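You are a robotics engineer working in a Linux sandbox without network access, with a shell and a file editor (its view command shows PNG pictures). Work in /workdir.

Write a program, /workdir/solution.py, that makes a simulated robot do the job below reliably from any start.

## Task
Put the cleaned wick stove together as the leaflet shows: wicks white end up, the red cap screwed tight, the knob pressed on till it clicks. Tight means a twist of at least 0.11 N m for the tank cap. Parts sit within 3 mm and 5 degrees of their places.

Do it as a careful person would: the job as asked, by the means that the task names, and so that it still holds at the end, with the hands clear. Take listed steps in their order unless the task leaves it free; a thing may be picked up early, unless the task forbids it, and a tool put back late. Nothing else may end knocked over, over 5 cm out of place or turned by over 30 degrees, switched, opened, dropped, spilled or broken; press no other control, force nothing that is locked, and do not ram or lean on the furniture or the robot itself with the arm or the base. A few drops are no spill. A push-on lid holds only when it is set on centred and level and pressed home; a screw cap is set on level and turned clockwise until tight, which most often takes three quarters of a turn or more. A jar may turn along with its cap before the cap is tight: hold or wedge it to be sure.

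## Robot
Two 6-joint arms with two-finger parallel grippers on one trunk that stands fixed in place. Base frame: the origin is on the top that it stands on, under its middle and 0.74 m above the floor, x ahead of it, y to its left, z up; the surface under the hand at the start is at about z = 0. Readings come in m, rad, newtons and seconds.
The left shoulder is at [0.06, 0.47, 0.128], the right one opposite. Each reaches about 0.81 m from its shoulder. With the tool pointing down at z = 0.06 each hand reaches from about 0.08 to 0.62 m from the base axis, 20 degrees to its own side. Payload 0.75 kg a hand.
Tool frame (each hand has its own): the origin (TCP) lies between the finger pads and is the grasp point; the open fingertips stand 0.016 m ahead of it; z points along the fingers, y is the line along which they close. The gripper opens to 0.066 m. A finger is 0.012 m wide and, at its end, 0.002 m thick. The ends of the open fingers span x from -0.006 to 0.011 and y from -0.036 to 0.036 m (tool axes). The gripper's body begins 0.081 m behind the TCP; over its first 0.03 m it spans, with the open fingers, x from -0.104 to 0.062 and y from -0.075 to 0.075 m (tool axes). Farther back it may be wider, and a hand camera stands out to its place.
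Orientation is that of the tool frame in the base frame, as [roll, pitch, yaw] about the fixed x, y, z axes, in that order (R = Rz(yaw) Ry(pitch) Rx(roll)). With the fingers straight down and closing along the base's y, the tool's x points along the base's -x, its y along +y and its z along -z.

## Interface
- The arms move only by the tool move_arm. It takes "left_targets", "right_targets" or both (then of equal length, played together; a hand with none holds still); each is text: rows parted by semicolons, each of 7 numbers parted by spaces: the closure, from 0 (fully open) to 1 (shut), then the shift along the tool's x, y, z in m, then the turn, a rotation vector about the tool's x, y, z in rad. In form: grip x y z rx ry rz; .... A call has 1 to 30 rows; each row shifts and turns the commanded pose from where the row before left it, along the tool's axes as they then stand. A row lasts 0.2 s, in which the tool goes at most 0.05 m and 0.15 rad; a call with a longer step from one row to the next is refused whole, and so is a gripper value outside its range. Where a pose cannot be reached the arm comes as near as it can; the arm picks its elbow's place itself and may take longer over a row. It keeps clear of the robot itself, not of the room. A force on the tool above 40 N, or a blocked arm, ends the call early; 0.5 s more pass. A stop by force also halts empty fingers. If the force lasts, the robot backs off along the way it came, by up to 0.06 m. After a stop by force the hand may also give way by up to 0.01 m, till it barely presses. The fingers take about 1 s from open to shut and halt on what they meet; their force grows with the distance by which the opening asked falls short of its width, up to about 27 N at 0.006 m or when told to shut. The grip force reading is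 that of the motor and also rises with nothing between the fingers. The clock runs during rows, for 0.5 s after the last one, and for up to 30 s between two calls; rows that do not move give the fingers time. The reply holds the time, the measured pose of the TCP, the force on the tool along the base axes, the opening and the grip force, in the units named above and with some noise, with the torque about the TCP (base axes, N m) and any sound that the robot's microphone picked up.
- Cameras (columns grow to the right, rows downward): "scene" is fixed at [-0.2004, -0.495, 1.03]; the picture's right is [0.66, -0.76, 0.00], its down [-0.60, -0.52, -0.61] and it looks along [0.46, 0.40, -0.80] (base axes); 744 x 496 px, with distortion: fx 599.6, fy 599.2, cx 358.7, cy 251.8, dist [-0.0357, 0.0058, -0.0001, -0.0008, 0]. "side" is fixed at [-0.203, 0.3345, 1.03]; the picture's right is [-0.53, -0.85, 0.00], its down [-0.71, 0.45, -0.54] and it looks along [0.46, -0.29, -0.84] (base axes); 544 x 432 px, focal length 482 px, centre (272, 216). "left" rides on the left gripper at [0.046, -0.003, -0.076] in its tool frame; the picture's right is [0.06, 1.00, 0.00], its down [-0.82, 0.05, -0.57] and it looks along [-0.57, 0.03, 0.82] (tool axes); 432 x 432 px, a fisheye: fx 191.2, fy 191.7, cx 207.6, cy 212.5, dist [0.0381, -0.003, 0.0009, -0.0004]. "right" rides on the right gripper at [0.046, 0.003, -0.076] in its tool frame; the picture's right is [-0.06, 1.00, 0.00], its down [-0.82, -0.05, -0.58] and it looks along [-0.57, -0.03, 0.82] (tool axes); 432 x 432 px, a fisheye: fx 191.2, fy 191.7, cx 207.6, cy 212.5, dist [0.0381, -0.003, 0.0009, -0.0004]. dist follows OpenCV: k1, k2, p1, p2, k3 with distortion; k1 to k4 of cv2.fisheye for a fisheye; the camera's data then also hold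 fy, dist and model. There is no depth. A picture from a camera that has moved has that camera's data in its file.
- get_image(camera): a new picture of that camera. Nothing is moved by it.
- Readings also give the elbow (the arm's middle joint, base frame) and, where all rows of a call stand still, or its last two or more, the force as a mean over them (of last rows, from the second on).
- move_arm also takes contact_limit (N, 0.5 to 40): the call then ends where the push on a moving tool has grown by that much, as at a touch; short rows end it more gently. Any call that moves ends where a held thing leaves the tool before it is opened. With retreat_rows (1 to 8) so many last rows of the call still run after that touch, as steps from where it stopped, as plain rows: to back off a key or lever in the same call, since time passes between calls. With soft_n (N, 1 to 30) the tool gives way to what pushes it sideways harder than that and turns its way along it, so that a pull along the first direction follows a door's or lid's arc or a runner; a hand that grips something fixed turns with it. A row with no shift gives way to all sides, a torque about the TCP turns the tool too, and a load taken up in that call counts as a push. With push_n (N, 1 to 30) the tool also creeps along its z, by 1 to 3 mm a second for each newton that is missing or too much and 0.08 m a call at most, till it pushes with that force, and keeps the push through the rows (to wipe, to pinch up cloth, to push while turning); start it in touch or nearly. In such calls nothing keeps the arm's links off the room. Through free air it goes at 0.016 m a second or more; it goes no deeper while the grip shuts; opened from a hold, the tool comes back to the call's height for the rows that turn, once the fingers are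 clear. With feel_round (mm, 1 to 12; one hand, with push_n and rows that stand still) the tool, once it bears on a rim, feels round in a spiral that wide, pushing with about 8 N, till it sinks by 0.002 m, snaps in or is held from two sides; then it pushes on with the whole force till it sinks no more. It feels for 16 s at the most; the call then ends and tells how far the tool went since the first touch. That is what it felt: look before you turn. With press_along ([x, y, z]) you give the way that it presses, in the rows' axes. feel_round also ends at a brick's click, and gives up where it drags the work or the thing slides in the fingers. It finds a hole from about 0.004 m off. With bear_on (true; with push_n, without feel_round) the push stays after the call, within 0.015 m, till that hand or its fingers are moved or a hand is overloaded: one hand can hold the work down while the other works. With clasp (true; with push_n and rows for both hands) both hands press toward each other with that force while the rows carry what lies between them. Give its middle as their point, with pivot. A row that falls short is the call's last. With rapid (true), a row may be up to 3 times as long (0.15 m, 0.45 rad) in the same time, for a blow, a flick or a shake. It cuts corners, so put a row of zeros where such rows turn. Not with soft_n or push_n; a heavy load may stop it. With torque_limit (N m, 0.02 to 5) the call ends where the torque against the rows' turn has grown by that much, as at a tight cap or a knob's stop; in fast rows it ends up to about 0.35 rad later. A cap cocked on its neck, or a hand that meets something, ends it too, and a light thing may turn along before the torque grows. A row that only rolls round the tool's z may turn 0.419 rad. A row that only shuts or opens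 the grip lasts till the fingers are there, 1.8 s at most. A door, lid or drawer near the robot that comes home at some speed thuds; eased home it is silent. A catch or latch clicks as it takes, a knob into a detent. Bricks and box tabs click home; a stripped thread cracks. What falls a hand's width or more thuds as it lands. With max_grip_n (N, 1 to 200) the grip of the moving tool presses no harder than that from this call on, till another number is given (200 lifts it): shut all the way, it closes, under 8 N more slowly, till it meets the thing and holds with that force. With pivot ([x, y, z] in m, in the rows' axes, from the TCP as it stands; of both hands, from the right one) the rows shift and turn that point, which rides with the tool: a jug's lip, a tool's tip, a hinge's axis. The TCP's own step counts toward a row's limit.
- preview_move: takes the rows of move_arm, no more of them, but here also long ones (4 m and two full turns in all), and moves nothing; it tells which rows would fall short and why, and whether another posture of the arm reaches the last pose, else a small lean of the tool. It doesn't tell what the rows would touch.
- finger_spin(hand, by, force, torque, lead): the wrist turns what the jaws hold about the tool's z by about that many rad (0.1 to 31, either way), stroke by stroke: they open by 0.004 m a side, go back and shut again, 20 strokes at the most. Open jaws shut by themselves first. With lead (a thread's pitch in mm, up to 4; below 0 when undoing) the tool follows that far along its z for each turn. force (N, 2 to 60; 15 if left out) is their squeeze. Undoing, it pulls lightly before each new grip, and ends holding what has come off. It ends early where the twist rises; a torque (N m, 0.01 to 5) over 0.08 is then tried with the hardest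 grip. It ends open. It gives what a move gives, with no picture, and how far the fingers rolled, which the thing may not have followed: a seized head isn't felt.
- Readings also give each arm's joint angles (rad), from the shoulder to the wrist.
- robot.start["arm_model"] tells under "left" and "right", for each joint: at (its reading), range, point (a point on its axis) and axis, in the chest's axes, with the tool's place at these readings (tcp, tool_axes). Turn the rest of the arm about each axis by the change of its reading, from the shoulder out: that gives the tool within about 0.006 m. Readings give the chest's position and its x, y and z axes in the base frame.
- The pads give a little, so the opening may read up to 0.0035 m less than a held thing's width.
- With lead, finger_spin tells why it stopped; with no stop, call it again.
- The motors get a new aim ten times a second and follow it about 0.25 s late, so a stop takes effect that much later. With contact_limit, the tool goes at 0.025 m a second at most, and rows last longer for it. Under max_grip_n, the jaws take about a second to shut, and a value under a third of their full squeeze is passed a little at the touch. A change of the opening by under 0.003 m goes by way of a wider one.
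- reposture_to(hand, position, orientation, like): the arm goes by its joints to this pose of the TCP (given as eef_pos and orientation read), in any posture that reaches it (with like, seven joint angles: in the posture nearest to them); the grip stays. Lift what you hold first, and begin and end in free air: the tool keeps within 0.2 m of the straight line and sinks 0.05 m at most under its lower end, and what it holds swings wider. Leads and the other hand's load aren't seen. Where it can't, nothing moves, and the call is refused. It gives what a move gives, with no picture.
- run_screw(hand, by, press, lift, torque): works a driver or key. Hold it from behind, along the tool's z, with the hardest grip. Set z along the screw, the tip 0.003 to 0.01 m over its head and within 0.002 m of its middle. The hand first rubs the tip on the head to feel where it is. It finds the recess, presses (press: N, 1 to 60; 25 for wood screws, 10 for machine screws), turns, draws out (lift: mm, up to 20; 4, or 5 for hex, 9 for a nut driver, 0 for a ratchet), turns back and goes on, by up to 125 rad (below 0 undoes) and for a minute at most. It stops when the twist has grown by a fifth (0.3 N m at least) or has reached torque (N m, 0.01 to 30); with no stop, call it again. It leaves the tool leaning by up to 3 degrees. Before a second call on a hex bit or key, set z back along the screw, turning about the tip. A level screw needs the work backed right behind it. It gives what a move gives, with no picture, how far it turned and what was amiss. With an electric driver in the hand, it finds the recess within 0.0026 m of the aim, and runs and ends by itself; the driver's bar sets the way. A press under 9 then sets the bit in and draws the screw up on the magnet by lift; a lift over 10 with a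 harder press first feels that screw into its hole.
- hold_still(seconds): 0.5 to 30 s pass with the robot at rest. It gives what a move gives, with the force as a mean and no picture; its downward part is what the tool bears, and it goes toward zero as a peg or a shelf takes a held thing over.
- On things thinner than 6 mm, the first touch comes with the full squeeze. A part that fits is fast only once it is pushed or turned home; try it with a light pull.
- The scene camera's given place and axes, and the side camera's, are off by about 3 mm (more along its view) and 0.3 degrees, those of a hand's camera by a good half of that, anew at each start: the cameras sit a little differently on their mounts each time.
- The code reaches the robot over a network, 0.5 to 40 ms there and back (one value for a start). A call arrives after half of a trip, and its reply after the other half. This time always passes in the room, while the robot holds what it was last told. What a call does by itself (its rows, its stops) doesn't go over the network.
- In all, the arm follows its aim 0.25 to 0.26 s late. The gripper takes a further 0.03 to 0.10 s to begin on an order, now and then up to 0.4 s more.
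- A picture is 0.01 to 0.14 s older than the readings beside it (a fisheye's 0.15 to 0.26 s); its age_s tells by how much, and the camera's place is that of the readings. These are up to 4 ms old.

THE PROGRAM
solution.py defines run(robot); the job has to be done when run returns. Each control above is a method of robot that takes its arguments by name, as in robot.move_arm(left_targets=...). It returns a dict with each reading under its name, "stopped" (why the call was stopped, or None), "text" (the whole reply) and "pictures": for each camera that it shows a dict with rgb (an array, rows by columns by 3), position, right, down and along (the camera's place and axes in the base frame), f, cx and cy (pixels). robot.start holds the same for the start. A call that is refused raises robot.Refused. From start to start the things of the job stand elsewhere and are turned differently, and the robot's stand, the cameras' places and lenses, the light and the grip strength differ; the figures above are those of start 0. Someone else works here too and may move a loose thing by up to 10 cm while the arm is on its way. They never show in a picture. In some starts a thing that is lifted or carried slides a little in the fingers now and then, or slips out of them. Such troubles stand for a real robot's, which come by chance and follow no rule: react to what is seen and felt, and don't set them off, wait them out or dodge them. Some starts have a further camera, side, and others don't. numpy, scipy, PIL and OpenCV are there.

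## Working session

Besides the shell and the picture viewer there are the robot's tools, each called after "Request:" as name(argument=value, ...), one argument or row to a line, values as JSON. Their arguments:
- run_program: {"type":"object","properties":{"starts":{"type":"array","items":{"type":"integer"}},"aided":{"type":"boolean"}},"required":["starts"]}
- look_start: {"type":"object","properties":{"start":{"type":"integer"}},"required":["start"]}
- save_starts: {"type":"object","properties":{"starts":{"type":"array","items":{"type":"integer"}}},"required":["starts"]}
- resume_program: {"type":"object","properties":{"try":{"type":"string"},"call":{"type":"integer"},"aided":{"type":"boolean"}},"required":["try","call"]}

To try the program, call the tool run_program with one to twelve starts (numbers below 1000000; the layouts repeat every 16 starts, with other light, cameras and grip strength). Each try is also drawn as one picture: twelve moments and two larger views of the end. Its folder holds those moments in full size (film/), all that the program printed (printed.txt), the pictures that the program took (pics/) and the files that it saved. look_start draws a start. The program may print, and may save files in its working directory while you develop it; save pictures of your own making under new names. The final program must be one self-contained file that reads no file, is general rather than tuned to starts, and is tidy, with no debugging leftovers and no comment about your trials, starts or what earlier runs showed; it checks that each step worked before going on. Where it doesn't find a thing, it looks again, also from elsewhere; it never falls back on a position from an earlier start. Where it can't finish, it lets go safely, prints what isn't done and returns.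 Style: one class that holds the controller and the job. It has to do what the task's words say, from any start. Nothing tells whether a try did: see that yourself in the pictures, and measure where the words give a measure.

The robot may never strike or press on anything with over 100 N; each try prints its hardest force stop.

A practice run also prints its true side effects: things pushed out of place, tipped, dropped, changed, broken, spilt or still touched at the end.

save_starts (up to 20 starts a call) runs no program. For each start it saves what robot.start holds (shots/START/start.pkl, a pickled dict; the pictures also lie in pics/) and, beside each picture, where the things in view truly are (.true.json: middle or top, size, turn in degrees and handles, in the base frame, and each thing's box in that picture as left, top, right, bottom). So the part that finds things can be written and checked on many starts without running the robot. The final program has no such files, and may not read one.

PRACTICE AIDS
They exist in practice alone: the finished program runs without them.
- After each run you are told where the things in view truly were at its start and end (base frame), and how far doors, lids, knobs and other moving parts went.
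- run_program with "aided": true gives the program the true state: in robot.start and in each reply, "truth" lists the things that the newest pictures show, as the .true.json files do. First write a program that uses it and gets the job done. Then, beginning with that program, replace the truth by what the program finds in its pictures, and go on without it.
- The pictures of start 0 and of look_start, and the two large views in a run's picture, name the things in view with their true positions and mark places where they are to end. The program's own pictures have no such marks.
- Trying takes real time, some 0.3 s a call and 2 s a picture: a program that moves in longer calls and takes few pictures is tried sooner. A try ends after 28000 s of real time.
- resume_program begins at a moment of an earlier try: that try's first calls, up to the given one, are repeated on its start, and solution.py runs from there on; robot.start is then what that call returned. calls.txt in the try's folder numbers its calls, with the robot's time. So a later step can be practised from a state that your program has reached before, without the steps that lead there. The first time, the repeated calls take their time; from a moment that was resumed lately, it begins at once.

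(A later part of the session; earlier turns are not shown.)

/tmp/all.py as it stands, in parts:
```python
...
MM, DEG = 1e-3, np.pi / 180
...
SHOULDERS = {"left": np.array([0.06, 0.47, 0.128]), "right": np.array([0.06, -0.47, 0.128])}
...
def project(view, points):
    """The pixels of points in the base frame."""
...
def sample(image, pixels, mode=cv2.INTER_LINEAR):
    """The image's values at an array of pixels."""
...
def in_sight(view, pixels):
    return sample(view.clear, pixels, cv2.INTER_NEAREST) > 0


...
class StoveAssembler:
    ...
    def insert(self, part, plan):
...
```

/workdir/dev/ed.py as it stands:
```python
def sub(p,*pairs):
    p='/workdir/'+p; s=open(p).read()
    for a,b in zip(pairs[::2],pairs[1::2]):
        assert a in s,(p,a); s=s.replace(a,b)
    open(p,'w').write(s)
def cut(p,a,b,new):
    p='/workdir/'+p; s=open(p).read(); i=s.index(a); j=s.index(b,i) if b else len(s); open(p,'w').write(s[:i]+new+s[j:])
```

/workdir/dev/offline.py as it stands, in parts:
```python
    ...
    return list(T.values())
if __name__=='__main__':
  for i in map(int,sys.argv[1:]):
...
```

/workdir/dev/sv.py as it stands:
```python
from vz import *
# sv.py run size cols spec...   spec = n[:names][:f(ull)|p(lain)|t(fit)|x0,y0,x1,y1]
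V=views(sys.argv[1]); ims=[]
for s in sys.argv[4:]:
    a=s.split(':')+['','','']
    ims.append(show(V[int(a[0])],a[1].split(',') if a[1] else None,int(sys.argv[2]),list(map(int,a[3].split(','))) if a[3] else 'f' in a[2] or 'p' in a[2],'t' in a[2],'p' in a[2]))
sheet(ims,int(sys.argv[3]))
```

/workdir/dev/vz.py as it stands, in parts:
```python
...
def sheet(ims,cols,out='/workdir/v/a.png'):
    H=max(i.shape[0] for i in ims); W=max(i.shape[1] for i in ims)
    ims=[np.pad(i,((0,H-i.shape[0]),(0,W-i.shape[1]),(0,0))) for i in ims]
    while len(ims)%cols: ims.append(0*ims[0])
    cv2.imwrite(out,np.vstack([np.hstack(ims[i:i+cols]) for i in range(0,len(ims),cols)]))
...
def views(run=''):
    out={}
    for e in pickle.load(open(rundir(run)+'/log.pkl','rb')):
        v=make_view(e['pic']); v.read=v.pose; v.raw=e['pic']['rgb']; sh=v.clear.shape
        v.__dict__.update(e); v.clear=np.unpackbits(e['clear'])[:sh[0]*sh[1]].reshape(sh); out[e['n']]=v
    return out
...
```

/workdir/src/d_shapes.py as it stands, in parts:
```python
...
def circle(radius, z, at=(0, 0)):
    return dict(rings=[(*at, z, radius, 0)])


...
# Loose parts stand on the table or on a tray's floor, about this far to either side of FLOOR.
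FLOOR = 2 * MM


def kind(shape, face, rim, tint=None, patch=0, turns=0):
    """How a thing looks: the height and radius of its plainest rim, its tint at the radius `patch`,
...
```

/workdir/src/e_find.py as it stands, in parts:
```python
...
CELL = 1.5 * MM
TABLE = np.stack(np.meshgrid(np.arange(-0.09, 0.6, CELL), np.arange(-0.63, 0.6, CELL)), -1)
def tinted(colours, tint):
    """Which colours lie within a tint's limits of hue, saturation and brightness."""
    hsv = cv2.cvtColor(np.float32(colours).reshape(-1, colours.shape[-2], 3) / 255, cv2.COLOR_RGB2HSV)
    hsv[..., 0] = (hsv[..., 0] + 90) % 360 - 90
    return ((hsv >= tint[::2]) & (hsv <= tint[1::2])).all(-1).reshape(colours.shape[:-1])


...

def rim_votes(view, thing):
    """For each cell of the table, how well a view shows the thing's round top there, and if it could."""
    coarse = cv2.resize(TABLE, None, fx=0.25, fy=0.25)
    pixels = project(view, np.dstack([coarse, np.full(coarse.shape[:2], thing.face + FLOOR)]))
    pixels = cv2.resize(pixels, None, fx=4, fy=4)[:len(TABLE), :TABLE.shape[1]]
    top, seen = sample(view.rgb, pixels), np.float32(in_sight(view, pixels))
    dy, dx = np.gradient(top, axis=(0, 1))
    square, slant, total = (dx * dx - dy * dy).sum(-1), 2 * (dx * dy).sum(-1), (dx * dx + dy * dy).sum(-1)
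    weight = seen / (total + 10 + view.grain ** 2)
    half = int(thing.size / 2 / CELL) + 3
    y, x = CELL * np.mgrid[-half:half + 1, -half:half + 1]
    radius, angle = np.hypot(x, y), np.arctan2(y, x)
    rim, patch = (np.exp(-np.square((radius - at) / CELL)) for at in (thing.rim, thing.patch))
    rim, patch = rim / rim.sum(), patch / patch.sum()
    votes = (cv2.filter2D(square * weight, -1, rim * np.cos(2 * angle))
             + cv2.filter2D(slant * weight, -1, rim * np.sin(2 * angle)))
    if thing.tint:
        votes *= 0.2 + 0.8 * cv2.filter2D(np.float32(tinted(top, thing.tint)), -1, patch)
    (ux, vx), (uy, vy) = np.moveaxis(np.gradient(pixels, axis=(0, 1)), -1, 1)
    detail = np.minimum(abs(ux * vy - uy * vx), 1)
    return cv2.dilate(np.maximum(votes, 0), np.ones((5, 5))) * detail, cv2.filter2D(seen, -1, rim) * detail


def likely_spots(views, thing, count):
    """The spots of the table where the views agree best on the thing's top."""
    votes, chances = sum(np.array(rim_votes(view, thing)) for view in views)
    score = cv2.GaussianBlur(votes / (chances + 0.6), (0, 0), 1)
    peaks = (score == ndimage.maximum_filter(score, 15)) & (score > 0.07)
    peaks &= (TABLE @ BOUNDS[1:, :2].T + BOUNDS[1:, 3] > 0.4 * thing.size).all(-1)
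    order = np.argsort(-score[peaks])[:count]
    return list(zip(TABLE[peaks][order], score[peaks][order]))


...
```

View /workdir/v/a.png

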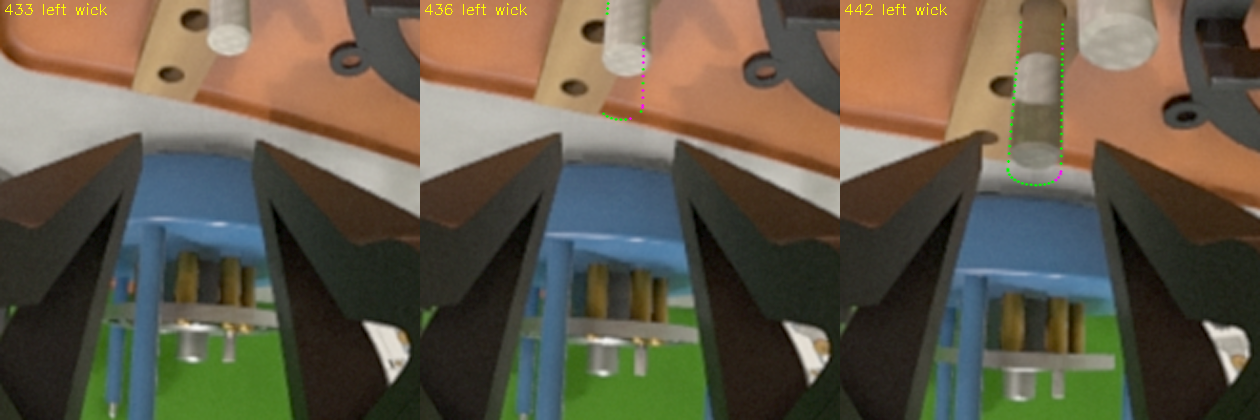

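```bash
cd /workdir/dev && sed -n '364,385p;423,442p' ../runs/015_start4/say.txt | grep -v "fit tank" | cut -c1-100; python3 sv.py 015_start4 330 4 351:wick:t:90,40,330,280 355:wick:t:90,40,330,280 392:wick:t:90,40,330,280 395:wick:t:90,40,330,280 399:wick:t:90,40,330,280 405:wick:t:90,40,330,280 2>&1 | tail -1
```

```text
347 ===== wick left tilt 35 cost 0.55 [262.4 118.0 2.1]
347 travel right [174.0 -147.7 246.9] 20 poses 0.1s worst 0.04
348 travel left [261.2 122.6 109.9] 18 poses 0.0s worst 0.00
351 look left wick t=484.3
     fit wick s=0.44 n=38 sh=0.59 chi=2 [5.3 0.4 -0.0] [-0.1 0.9 -0.0]
     fit wick s=0.47 n=34 sh=0.55 chi=2 [4.7 1.3 -2.3] [-0.4 1.0 -0.0]
354 look left wick t=486.2
     fit wick s=0.42 n=40 sh=0.56 chi=0 [-0.0 -0.5 -0.3] [0.3 -0.0 0.0]
     fit wick s=0.69 n=35 sh=0.49 chi=6 [-2.6 10.2 0.6] [-1.1 -0.2 0.2]
356    settle 1 . [2.1 2.0 -2.9] [0.3 0.1 -0.0]
359 look left wick t=489.7
     fit wick s=0.83 n=40 sh=0.43 chi=0 [0.0 0.8 0.8] [-0.1 0.0 0.0]
     fit wick s=0.83 n=40 sh=0.43 chi=0 [0.1 1.2 1.0] [-0.1 -0.1 -0.0]
359    settle 0 . [0.5 0.4 -0.1] [0.5 0.4 -0.1]
363 look left wick t=494.2
     fit wick s=0.79 n=56 sh=0.60 chi=1 [-0.2 2.2 0.8] [0.2 0.4 -0.0]
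     fit wick s=0.77 n=55 sh=0.64 chi=2 [0.3 0.3 -1.7] [-4.2 -0.9 -0.5]
363    inhand wick w=9.7 s=0.79 [0.8 -0.8 -0.7] [0.1 1.1 0.6]
389 ===== wick left tilt 35 cost 0.48 [264.0 153.5 2.2]
389 travel left [262.8 158.1 109.9] 20 poses 0.1s worst 0.00
392 look left wick t=524.3
     fit wick s=0.84 n=33 sh=0.49 chi=7 [0.8 11.8 1.3] [-1.2 -0.2 0.0]
     fit wick s=0.66 n=30 sh=0.47 chi=4 [2.2 3.8 -6.3] [-0.7 0.5 0.0]
395 look left wick t=526.4
     fit wick s=0.76 n=35 sh=0.48 chi=1 [-0.2 2.1 1.9] [-0.5 -0.1 -0.0]
     fit wick s=0.76 n=36 sh=0.48 chi=1 [-0.3 3.3 2.4] [-0.1 -0.2 0.0]
396    settle 0 . [0.7 0.2 -1.1] [0.7 0.2 -1.1]
399 look left wick t=529.2
     fit wick s=0.81 n=42 sh=0.44 chi=1 [-0.2 1.4 2.2] [0.3 0.0 -0.0]
     fit wick s=0.80 n=41 sh=0.44 chi=1 [0.1 0.6 2.0] [0.0 -0.1 -0.0]
401    settle 2 . [-1.0 -0.1 0.7] [0.0 -0.4 -0.1]
405 look left wick t=534.7
     fit wick s=0.79 n=55 sh=0.58 chi=2 [-0.5 2.5 3.0] [1.2 0.2 0.0]
     fit wick s=0.83 n=54 sh=0.57 chi=0 [-0.2 1.6 1.6] [0.7 0.0 0.0]
KeyError: 355
```

```bash
cd /workdir/dev && sed -n '79,102p' ../runs/015_start4/say.txt | grep -v "fit tank" | cut -c1-100; python3 sv.py 015_start4 420 3 $(sed -n '79,102p' ../runs/015_start4/say.txt | grep look | head -3 | awk '{print $1":strainer:t:60,20,360,320"}') | tail -1
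```

```text
54 ===== strainer left tilt 20 cost 0.32 [306.6 412.6 1.9]
54 travel right [88.5 -207.1 207.2] 22 poses 0.6s worst 0.35
55 travel left [305.7 413.1 60.4] 9 poses 0.0s worst 0.01
58 look left strainer t=104.1
     fit strainer s=0.75 n=127 sh=0.73 chi=1 [2.3 2.2 -1.4] [0.1 0.1 0.0]
     fit strainer s=0.75 n=127 sh=0.73 chi=1 [2.3 2.2 -1.5] [0.1 0.1 0.0]
60    settle 1 . [-3.0 1.5 -3.5] [0.8 0.4 0.7]
63 look left strainer t=107.6
     fit strainer s=0.64 n=161 sh=0.73 chi=2 [0.9 0.1 0.2] [-0.1 -0.2 0.0]
     fit strainer s=0.64 n=161 sh=0.73 chi=0 [1.0 0.0 0.1] [-0.0 -0.2 -0.0]
63    settle 0 . [0.5 -0.4 0.9] [0.5 -0.4 0.9]
65 MISHAP the fingers missed the strainer
65 checkpoint
66 travel right [311.0 -370.4 270.0] 23 poses 0.2s worst 0.30
67 travel left [386.2 397.8 235.2] 11 poses 0.0s worst 0.02
70 look left strainer t=121.9
70 travel left [365.0 471.0 235.2] 7 poses 0.0s worst 0.00
73 look left strainer t=126.4
73 travel left [336.0 340.3 235.2] 14 poses 0.0s worst 0.00
76 look left strainer t=133.6
   cand strainer [288.2 424.6 1.9] -0 v=0.67 s=0.82 t=31
76 checkpoint
```

View /workdir/v/a.png

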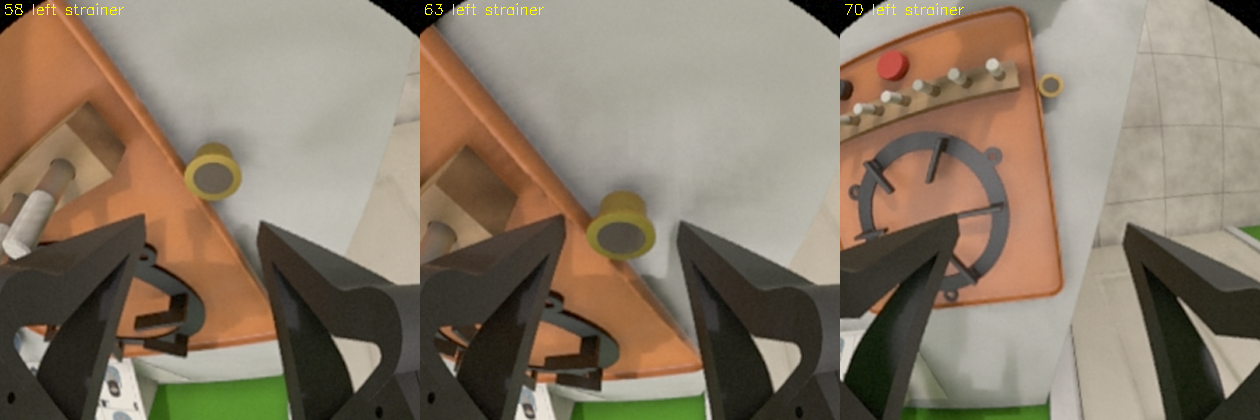

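```bash
cd /workdir/dev && cat > top.py <<'E'
from vz import *
def top(v,box,z,res=1e-3):
    y,x=np.meshgrid(np.arange(box[3],box[2],-res),np.arange(box[1],box[0],-res))
    px=project(v,np.dstack([x,y,0*x+z])); im=sample(v.raw,px,cv2.INTER_CUBIC)*in_sight(v,px)[...,None]
    im=np.ascontiguousarray(im[...,::-1]).astype(np.uint8)
    for a in np.arange(np.ceil(box[0]*10)/10,box[1],.1): cv2.putText(im,f'-{a:.1f}',(0,int((box[1]-a)/res)+4),0,.4,(0,255,255))
    for a in np.arange(np.ceil(box[2]*10)/10,box[3],.1): cv2.putText(im,f'|{a:.1f}',(int((box[3]-a)/res)-1,10),0,.4,(0,255,255))
    cv2.putText(im,str(v.n),(30,30),0,.5,(0,255,255))
    return im
if __name__=='__main__':
    V=views(sys.argv[1]); print([(n,v.name[0]) for n,v in V.items() if n<56])
    sheet([top(V[int(n)],list(map(float,sys.argv[2].split(','))),float(sys.argv[3])) for n in sys.argv[4:]],3)
E
python3 top.py 015_start4 0.1,0.55,0.03,0.48 0.015 $(grep "look left" ../runs/015_start4/say.txt | sed -n '5,7p' | cut -d' ' -f1); cp ../v/a.png ../v/b.png; python3 top.py 015_start4 0.1,0.58,-0.63,-0.18 0.015 $(grep "look right" ../runs/015_start4/say.txt | sed -n '6,8p' | cut -d' ' -f1) >/dev/null; python3 -c "
import cv2,numpy as np
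a,b=cv2.imread('../v/a.png'),cv2.imread('../v/b.png'); w=min(a.shape[1],b.shape[1]); cv2.imwrite('../v/a.png',np.vstack([b[:,:w],a[:,:w]]))"
```

```text
[(7, 'l'), (10, 'l'), (13, 'l'), (16, 'l'), (19, 'l'), (22, 'l'), (25, 'l'), (28, 'l'), (32, 'r'), (35, 'r'), (38, 'r'), (41, 'r'), (44, 'r'), (47, 'r'), (50, 'r'), (53, 'r')]
```

View /workdir/v/a.png

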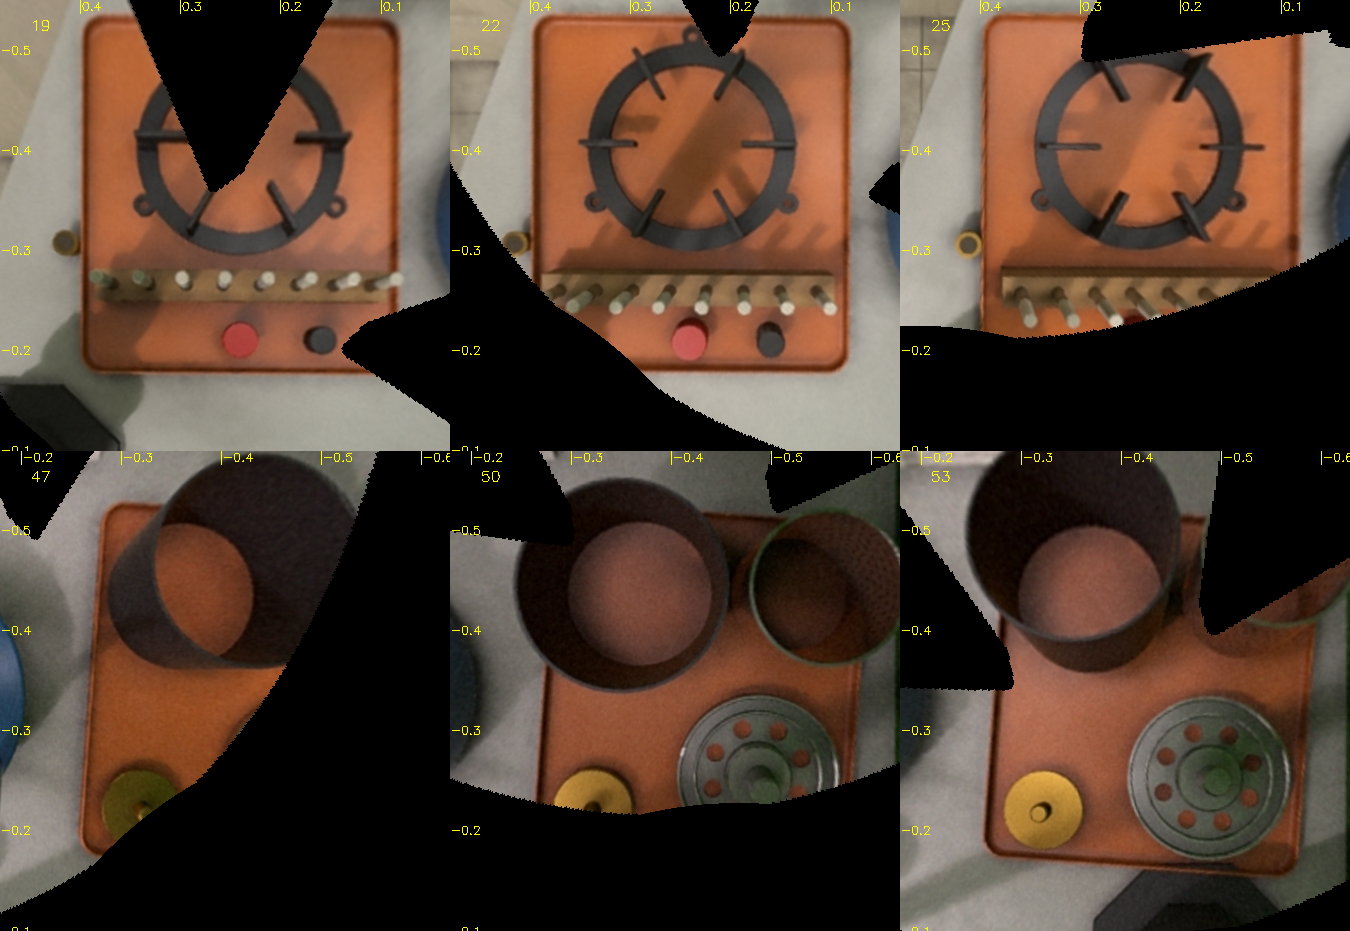

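```bash
cd /workdir && awk '/^[0-9]+ /{n=$1} n>=90 && n<=112' runs/015_start10/say.txt | grep -v "fit tank" | cut -c1-100 | tail -22 | head -9;  awk '/^[0-9]+ /{n=$1} n>=432 && n<=462' runs/015_start10/say.txt | grep -v "fit tank" | cut -c1-100; grep "cand knob" runs/015_start10/say.txt
```

```text
94 SEATED strainer [-0.1 -0.0 0.0] [0.4 -0.0 -0.0]
94 checkpoint
94 ===== knob left tilt 0 cost 0.29 [206.0 166.8 2.1]
94 travel right [93.8 -140.1 219.2] 3 poses 0.0s worst 0.02
95 travel left [209.8 165.8 63.8] 19 poses 0.1s worst 0.00
98 look left knob t=145.8
     fit knob s=0.14 n=78 sh=0.76 chi=2 [4.2 -4.8 0.4] [0.0 0.0 0.0]
     fit knob s=0.18 n=74 sh=0.71 chi=7 [-15.6 2.8 -0.0] [-0.1 0.1 -0.0]
98 MISHAP the knob is not where it was
433 look left wick t=581.0
     fit wick s=0.60 n=59 sh=0.73 chi=0 [0.4 -0.6 -1.2] [-0.4 -0.6 0.0]
     fit wick s=0.62 n=58 sh=0.72 chi=0 [0.4 -0.4 -1.1] [-0.4 -0.6 0.1]
433    inhand wick w=9.8 s=0.60 [1.9 0.1 1.0] [-0.1 -4.6 0.4]
435 look right wick t=582.2
444 MISHAP the left hand does not get to its place
444 checkpoint
444 travel left [260.3 197.4 120.3] 21 poses 0.1s worst 0.05
447 look left wick t=595.2
     fit wick s=0.70 n=61 sh=0.72 chi=2 [-0.4 1.7 2.6] [0.5 0.0 0.0]
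     fit wick s=0.81 n=61 sh=0.72 chi=0 [-0.5 2.9 2.1] [2.4 0.2 -0.0]
447    inhand wick w=9.8 s=0.81 [1.4 0.1 -0.4] [-0.4 -2.3 0.5]
451    settle 4 . [-1.5 3.2 -15.6] [-0.2 -0.4 0.7]
454 checkpoint
454 ===== wick left tilt 30 cost 0.56 [266.5 180.1 19.2]
454 travel right [171.8 -143.2 246.9] 15 poses 0.0s worst 0.00
455 travel left [261.2 185.7 127.0] 19 poses 0.0s worst 0.00
458 look left wick t=611.7
     fit wick s=0.27 n=44 sh=0.75 chi=5 [1.0 1.2 -2.2] [-2.8 0.5 -0.1]
     fit wick s=0.30 n=46 sh=0.74 chi=3 [1.1 6.4 -1.1] [0.3 -0.4 0.0]
458 MISHAP the wick is not where it was
458 checkpoint
459 travel right [311.0 -370.4 270.0] 14 poses 0.0s worst 0.00
460 travel left [312.7 115.4 235.2] 10 poses 0.0s worst 0.00
   cand knob [206.0 166.8 2.1] -0 v=0.68 s=0.83 t=24
   cand knob [199.9 137.8 2.1] 0 v=0.70 s=0.72 t=32
```

```bash
cd /workdir && awk '/^[0-9]+ /{n=$1} n>=408 && n<=436' runs/015_start10/say.txt | cut -c1-100 | tail -32; cd dev; python3 sv.py 015_start10 420 3 433:wick,tank::60,20,360,320 435:wick,tank::120,40,300,220 447:wick::60,20,360,320
```

```text
410 look left wick t=553.9
     fit tank s=0.60 n=328 sh=0.35 chi=1 [0.7 0.8 -0.0] [0.0 -0.0 0.2]
     fit wick s=0.84 n=38 sh=0.61 chi=1 [1.4 2.0 2.4] [0.2 -0.3 -0.0]
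     fit wick s=0.84 n=38 sh=0.61 chi=0 [1.4 2.0 2.5] [0.2 -0.3 -0.0]
413    settle 2 . [-1.0 1.7 -1.6] [-0.4 -0.0 0.0]
416 look left wick t=558.4
     fit tank s=0.62 n=324 sh=0.34 chi=1 [0.5 0.4 -0.5] [0.0 -0.1 0.1]
     fit wick s=0.69 n=46 sh=0.56 chi=5 [0.2 -1.2 -4.9] [-1.1 -0.4 0.0]
     fit wick s=0.71 n=46 sh=0.55 chi=3 [-0.2 0.1 -4.7] [-0.3 -0.1 0.0]
420    settle 4 . [-0.9 0.9 -0.5] [0.0 0.1 0.0]
424 look left wick t=565.7
     fit tank s=0.57 n=113 sh=0.12 chi=1 [0.7 0.1 0.2] [0.1 -0.0 0.0]
     fit wick s=0.76 n=58 sh=0.72 chi=2 [1.0 -5.1 -2.3] [-4.5 -1.0 0.0]
     fit wick s=0.77 n=58 sh=0.74 chi=1 [1.3 -5.9 -1.5] [-6.2 -1.6 0.2]
424    inhand wick w=9.8 s=0.76 [1.2 0.1 0.4] [0.3 -3.4 0.2]
424 travel left [315.3 -116.0 217.9] 24 poses 0.2s worst 0.17
425 travel right [311.0 -370.4 270.0] 21 poses 0.0s worst 0.00
428 look left wick t=577.3
     fit tank s=0.66 n=467 sh=0.35 chi=0 [0.1 -0.4 0.0] [-0.0 0.0 0.1]
     fit wick s=0.67 n=59 sh=0.74 chi=1 [1.2 -1.1 -1.8] [-1.2 -1.4 -0.0]
     fit wick s=0.66 n=59 sh=0.73 chi=0 [1.1 -0.9 -1.4] [-1.5 -1.6 0.0]
428    inhand wick w=9.8 s=0.67 [1.7 0.1 0.8] [-0.0 -4.4 0.4]
428    at wick [-2.6 8.3 60.3] [-0.7 -0.7 0.0] F [-0.9 -0.1 0.9]
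431    settle 2 . [2.8 -3.2 -1.9] [0.4 0.4 0.4]
433 look left wick t=581.0
     fit tank s=0.62 n=475 sh=0.33 chi=2 [0.0 -0.5 0.4] [0.0 0.0 0.0]
     fit wick s=0.60 n=59 sh=0.73 chi=0 [0.4 -0.6 -1.2] [-0.4 -0.6 0.0]
     fit wick s=0.62 n=58 sh=0.72 chi=0 [0.4 -0.4 -1.1] [-0.4 -0.6 0.1]
433    inhand wick w=9.8 s=0.60 [1.9 0.1 1.0] [-0.1 -4.6 0.4]
435 look right wick t=582.2
     fit tank s=0.53 n=187 sh=0.24 chi=6 [0.3 -2.0 -1.7] [-0.1 0.2 -0.0]
```

View /workdir/v/a.png

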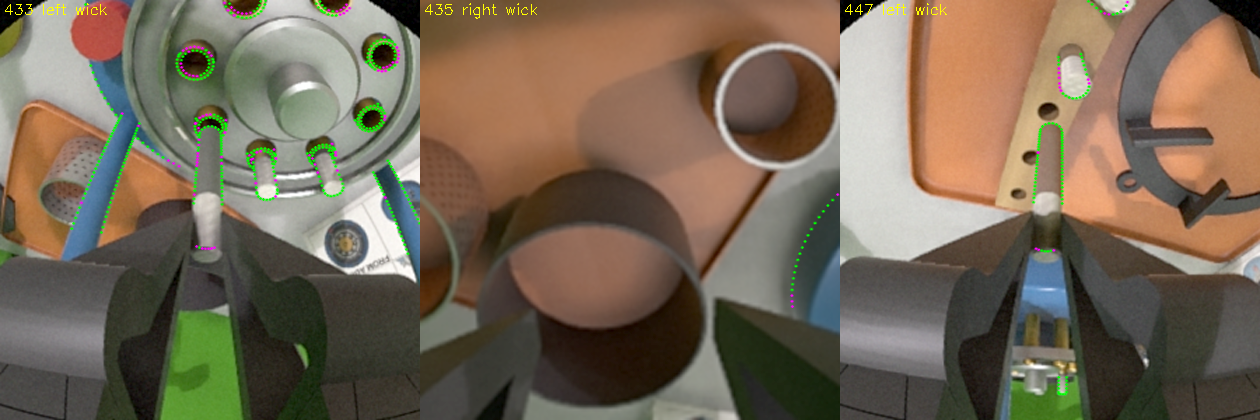

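```bash
cd /workdir/dev && cat > /tmp/e.py <<'E'
import sys; sys.path.insert(0,'/workdir/dev')
from ed import *
cut('src/e_find.py','def rim_votes','def likely_spots','''def laid_flat(view, height):
    """A view on the table's grid at a height: its colours, its edges (complex, with their direction doubled),
    which cells it shows, and how finely."""
    coarse = cv2.resize(TABLE, None, fx=0.25, fy=0.25)
    pixels = project(view, np.dstack([coarse, np.full(coarse.shape[:2], height)]))
    pixels = cv2.resize(pixels, None, fx=4, fy=4)[:len(TABLE), :TABLE.shape[1]]
    colours, seen = sample(view.rgb, pixels), np.float32(in_sight(view, pixels))
    dy, dx = np.gradient(colours, axis=(0, 1))
    squares = np.square(dx + 1j * dy)
    (ux, vx), (uy, vy) = np.moveaxis(np.gradient(pixels, axis=(0, 1)), -1, 1)
    return SimpleNamespace(colours=colours, seen=seen, detail=np.minimum(abs(ux * vy - uy * vx), 1),
                           edges=seen * squares.sum(-1) / (abs(squares).sum(-1) + 10 + view.grain ** 2))


def agreement(edges, pattern):
    return cv2.filter2D(edges.real, -1, pattern.real) + cv2.filter2D(edges.imag, -1, pattern.imag)


def rim_votes(view, thing):
    """For each cell of the table, how well a view shows the thing's round top there, and if it could."""
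    flat, half = laid_flat(view, thing.face + FLOOR), int(thing.size / 2 / CELL) + 3
    y, x = CELL * np.mgrid[-half:half + 1, -half:half + 1]
    rim, patch = (np.exp(-np.square((np.hypot(x, y) - at) / CELL)) for at in (thing.rim, thing.patch))
    rim, patch = rim / rim.sum(), patch / patch.sum()
    votes = agreement(flat.edges, rim * np.exp(2j * np.arctan2(y, x)))
    if thing.tint:
        votes *= 0.2 + 0.8 * cv2.filter2D(np.float32(tinted(flat.colours, thing.tint)), -1, patch)
    return flat.detail * [cv2.dilate(np.maximum(votes, 0), np.ones((5, 5))), cv2.filter2D(flat.seen, -1, rim)]


def tray_rims(views):
    """Round bodies along the rims of the two trays."""
    flats = [laid_flat(view, TRAY[2]) for view in views]
    edges = sum(flat.edges * flat.detail for flat in flats) / (sum(flat.seen * flat.detail for flat in flats) + 0.6)
    edges = np.complex64(ndimage.gaussian_filter(edges, 1)[::2, ::2])
    along, sides = np.linspace(-1, 1, 61), np.array([[1], [1j], [-1], [-1j]])
    square, normals = (sides * (1 + 1j * along)).ravel(), np.repeat(sides, len(along))
    outline, turns = square.real * TRAY[0] + 1j * square.imag * TRAY[1], np.exp(1j * np.arange(0, np.pi, 1.5 * DEG))
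    votes = []
    for turn in turns:
        pattern, cells = np.zeros((161, 161), complex), np.round(outline * turn / (2 * CELL)) + 80 + 80j
        pattern[cells.imag.astype(int), cells.real.astype(int)] = np.square(normals * turn) / len(outline)
        votes.append(agreement(edges, pattern))
    votes, spots, rims = np.array(votes), TABLE[::2, ::2] @ (1, 1j), []
    for _ in range(2):
        turn, *cell = np.unravel_index(votes.argmax(), votes.shape)
        print(spots[tuple(cell)], np.angle(turns[turn]) / DEG, votes.max())
        if votes.max() > 0.15:
            rims += [(at.real, at.imag, 0, TRAY[2], 3.5 * MM, 0) for at in spots[tuple(cell)] + outline * turns[turn]]
        votes *= abs(spots - spots[tuple(cell)]) > 2 * TRAY[1]
    return np.reshape(rims, (-1, 6))


''')
sub('src/e_find.py','sum(np.array(rim_votes(view, thing)) for view in views)','sum(rim_votes(view, thing) for view in views)')
sub('src/d_shapes.py','FLOOR = 2 * MM\n','FLOOR = 2 * MM\n# Half the length and width of a tray, and the height of its rim.\nTRAY = np.array([175, 155, 16]) * MM\n')
E
python3 /tmp/e.py; cat > t1.py <<'E'
from top import *
import time
ims=[]
for r in ['013_start0','014_start2','015_start1','015_start4','015_start5','015_start6','015_start7','015_start8','015_start9','015_start10']:
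    V=[v for n,v in views(r).items() if n<55 and v.name in SHOULDERS]; t=time.time(); R=tray_rims(V); print(r,len(V),time.time()-t)
    F=[laid_flat(v,.016) for v in V]; w=[(f.seen*f.detail)[...,None] for f in F]
    im=np.ascontiguousarray((sum(f.colours*k for f,k in zip(F,w))/(sum(w)+1e-6))[...,::-1]).astype(np.uint8)
    for x,y,*_ in R: cv2.circle(im,(int((x+.09)/CELL),int((y+.63)/CELL)),1,(0,255,0))
    ims.append(cv2.resize(im.transpose(1,0,2)[::-1,::-1],None,fx=.55,fy=.55,interpolation=cv2.INTER_AREA))
sheet(ims[:9],3)
E
python3 t1.py | awk '{printf "%s %.1f %.2f | ", substr($1,1,22),$2,$3} NR%3==0{print ""}'
```

```text
(0.37200000000000044-0 0.0 0.36 | (0.3450000000000004+0. 177.0 0.34 | 013_start0 15.0 2.39 | 
(0.3540000000000004+0. 0.0 0.60 | (0.39300000000000046-0 0.0 0.28 | 014_start2 15.0 2.04 | 
(0.36000000000000043+0 0.0 0.62 | (0.3270000000000004-0. 3.0 0.36 | 015_start1 16.0 2.22 | 
(0.3540000000000004+0. 0.0 0.63 | (0.4080000000000005-0. 91.5 0.34 | 015_start4 16.0 2.47 | 
(0.36000000000000043+0 0.0 0.64 | (0.3510000000000004-0. 0.0 0.39 | 015_start5 16.0 2.13 | 
(0.3300000000000004+0. 6.0 0.61 | (0.3120000000000004-0. 175.5 0.38 | 015_start6 16.0 2.26 | 
(0.3480000000000004+0. 1.5 0.62 | (0.3330000000000004-0. 0.0 0.38 | 015_start7 16.0 2.03 | 
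(0.35700000000000043+0 0.0 0.61 | (0.3210000000000004-0. 177.0 0.33 | 015_start8 16.0 2.22 | 
(0.3390000000000004+0. 0.0 0.63 | (0.39000000000000046-0 90.0 0.35 | 015_start9 16.0 2.71 | 
(0.3540000000000004+0. 0.0 0.64 | (0.3300000000000004-0. 174.0 0.34 | 015_start10 16.0 2.62 | 
```

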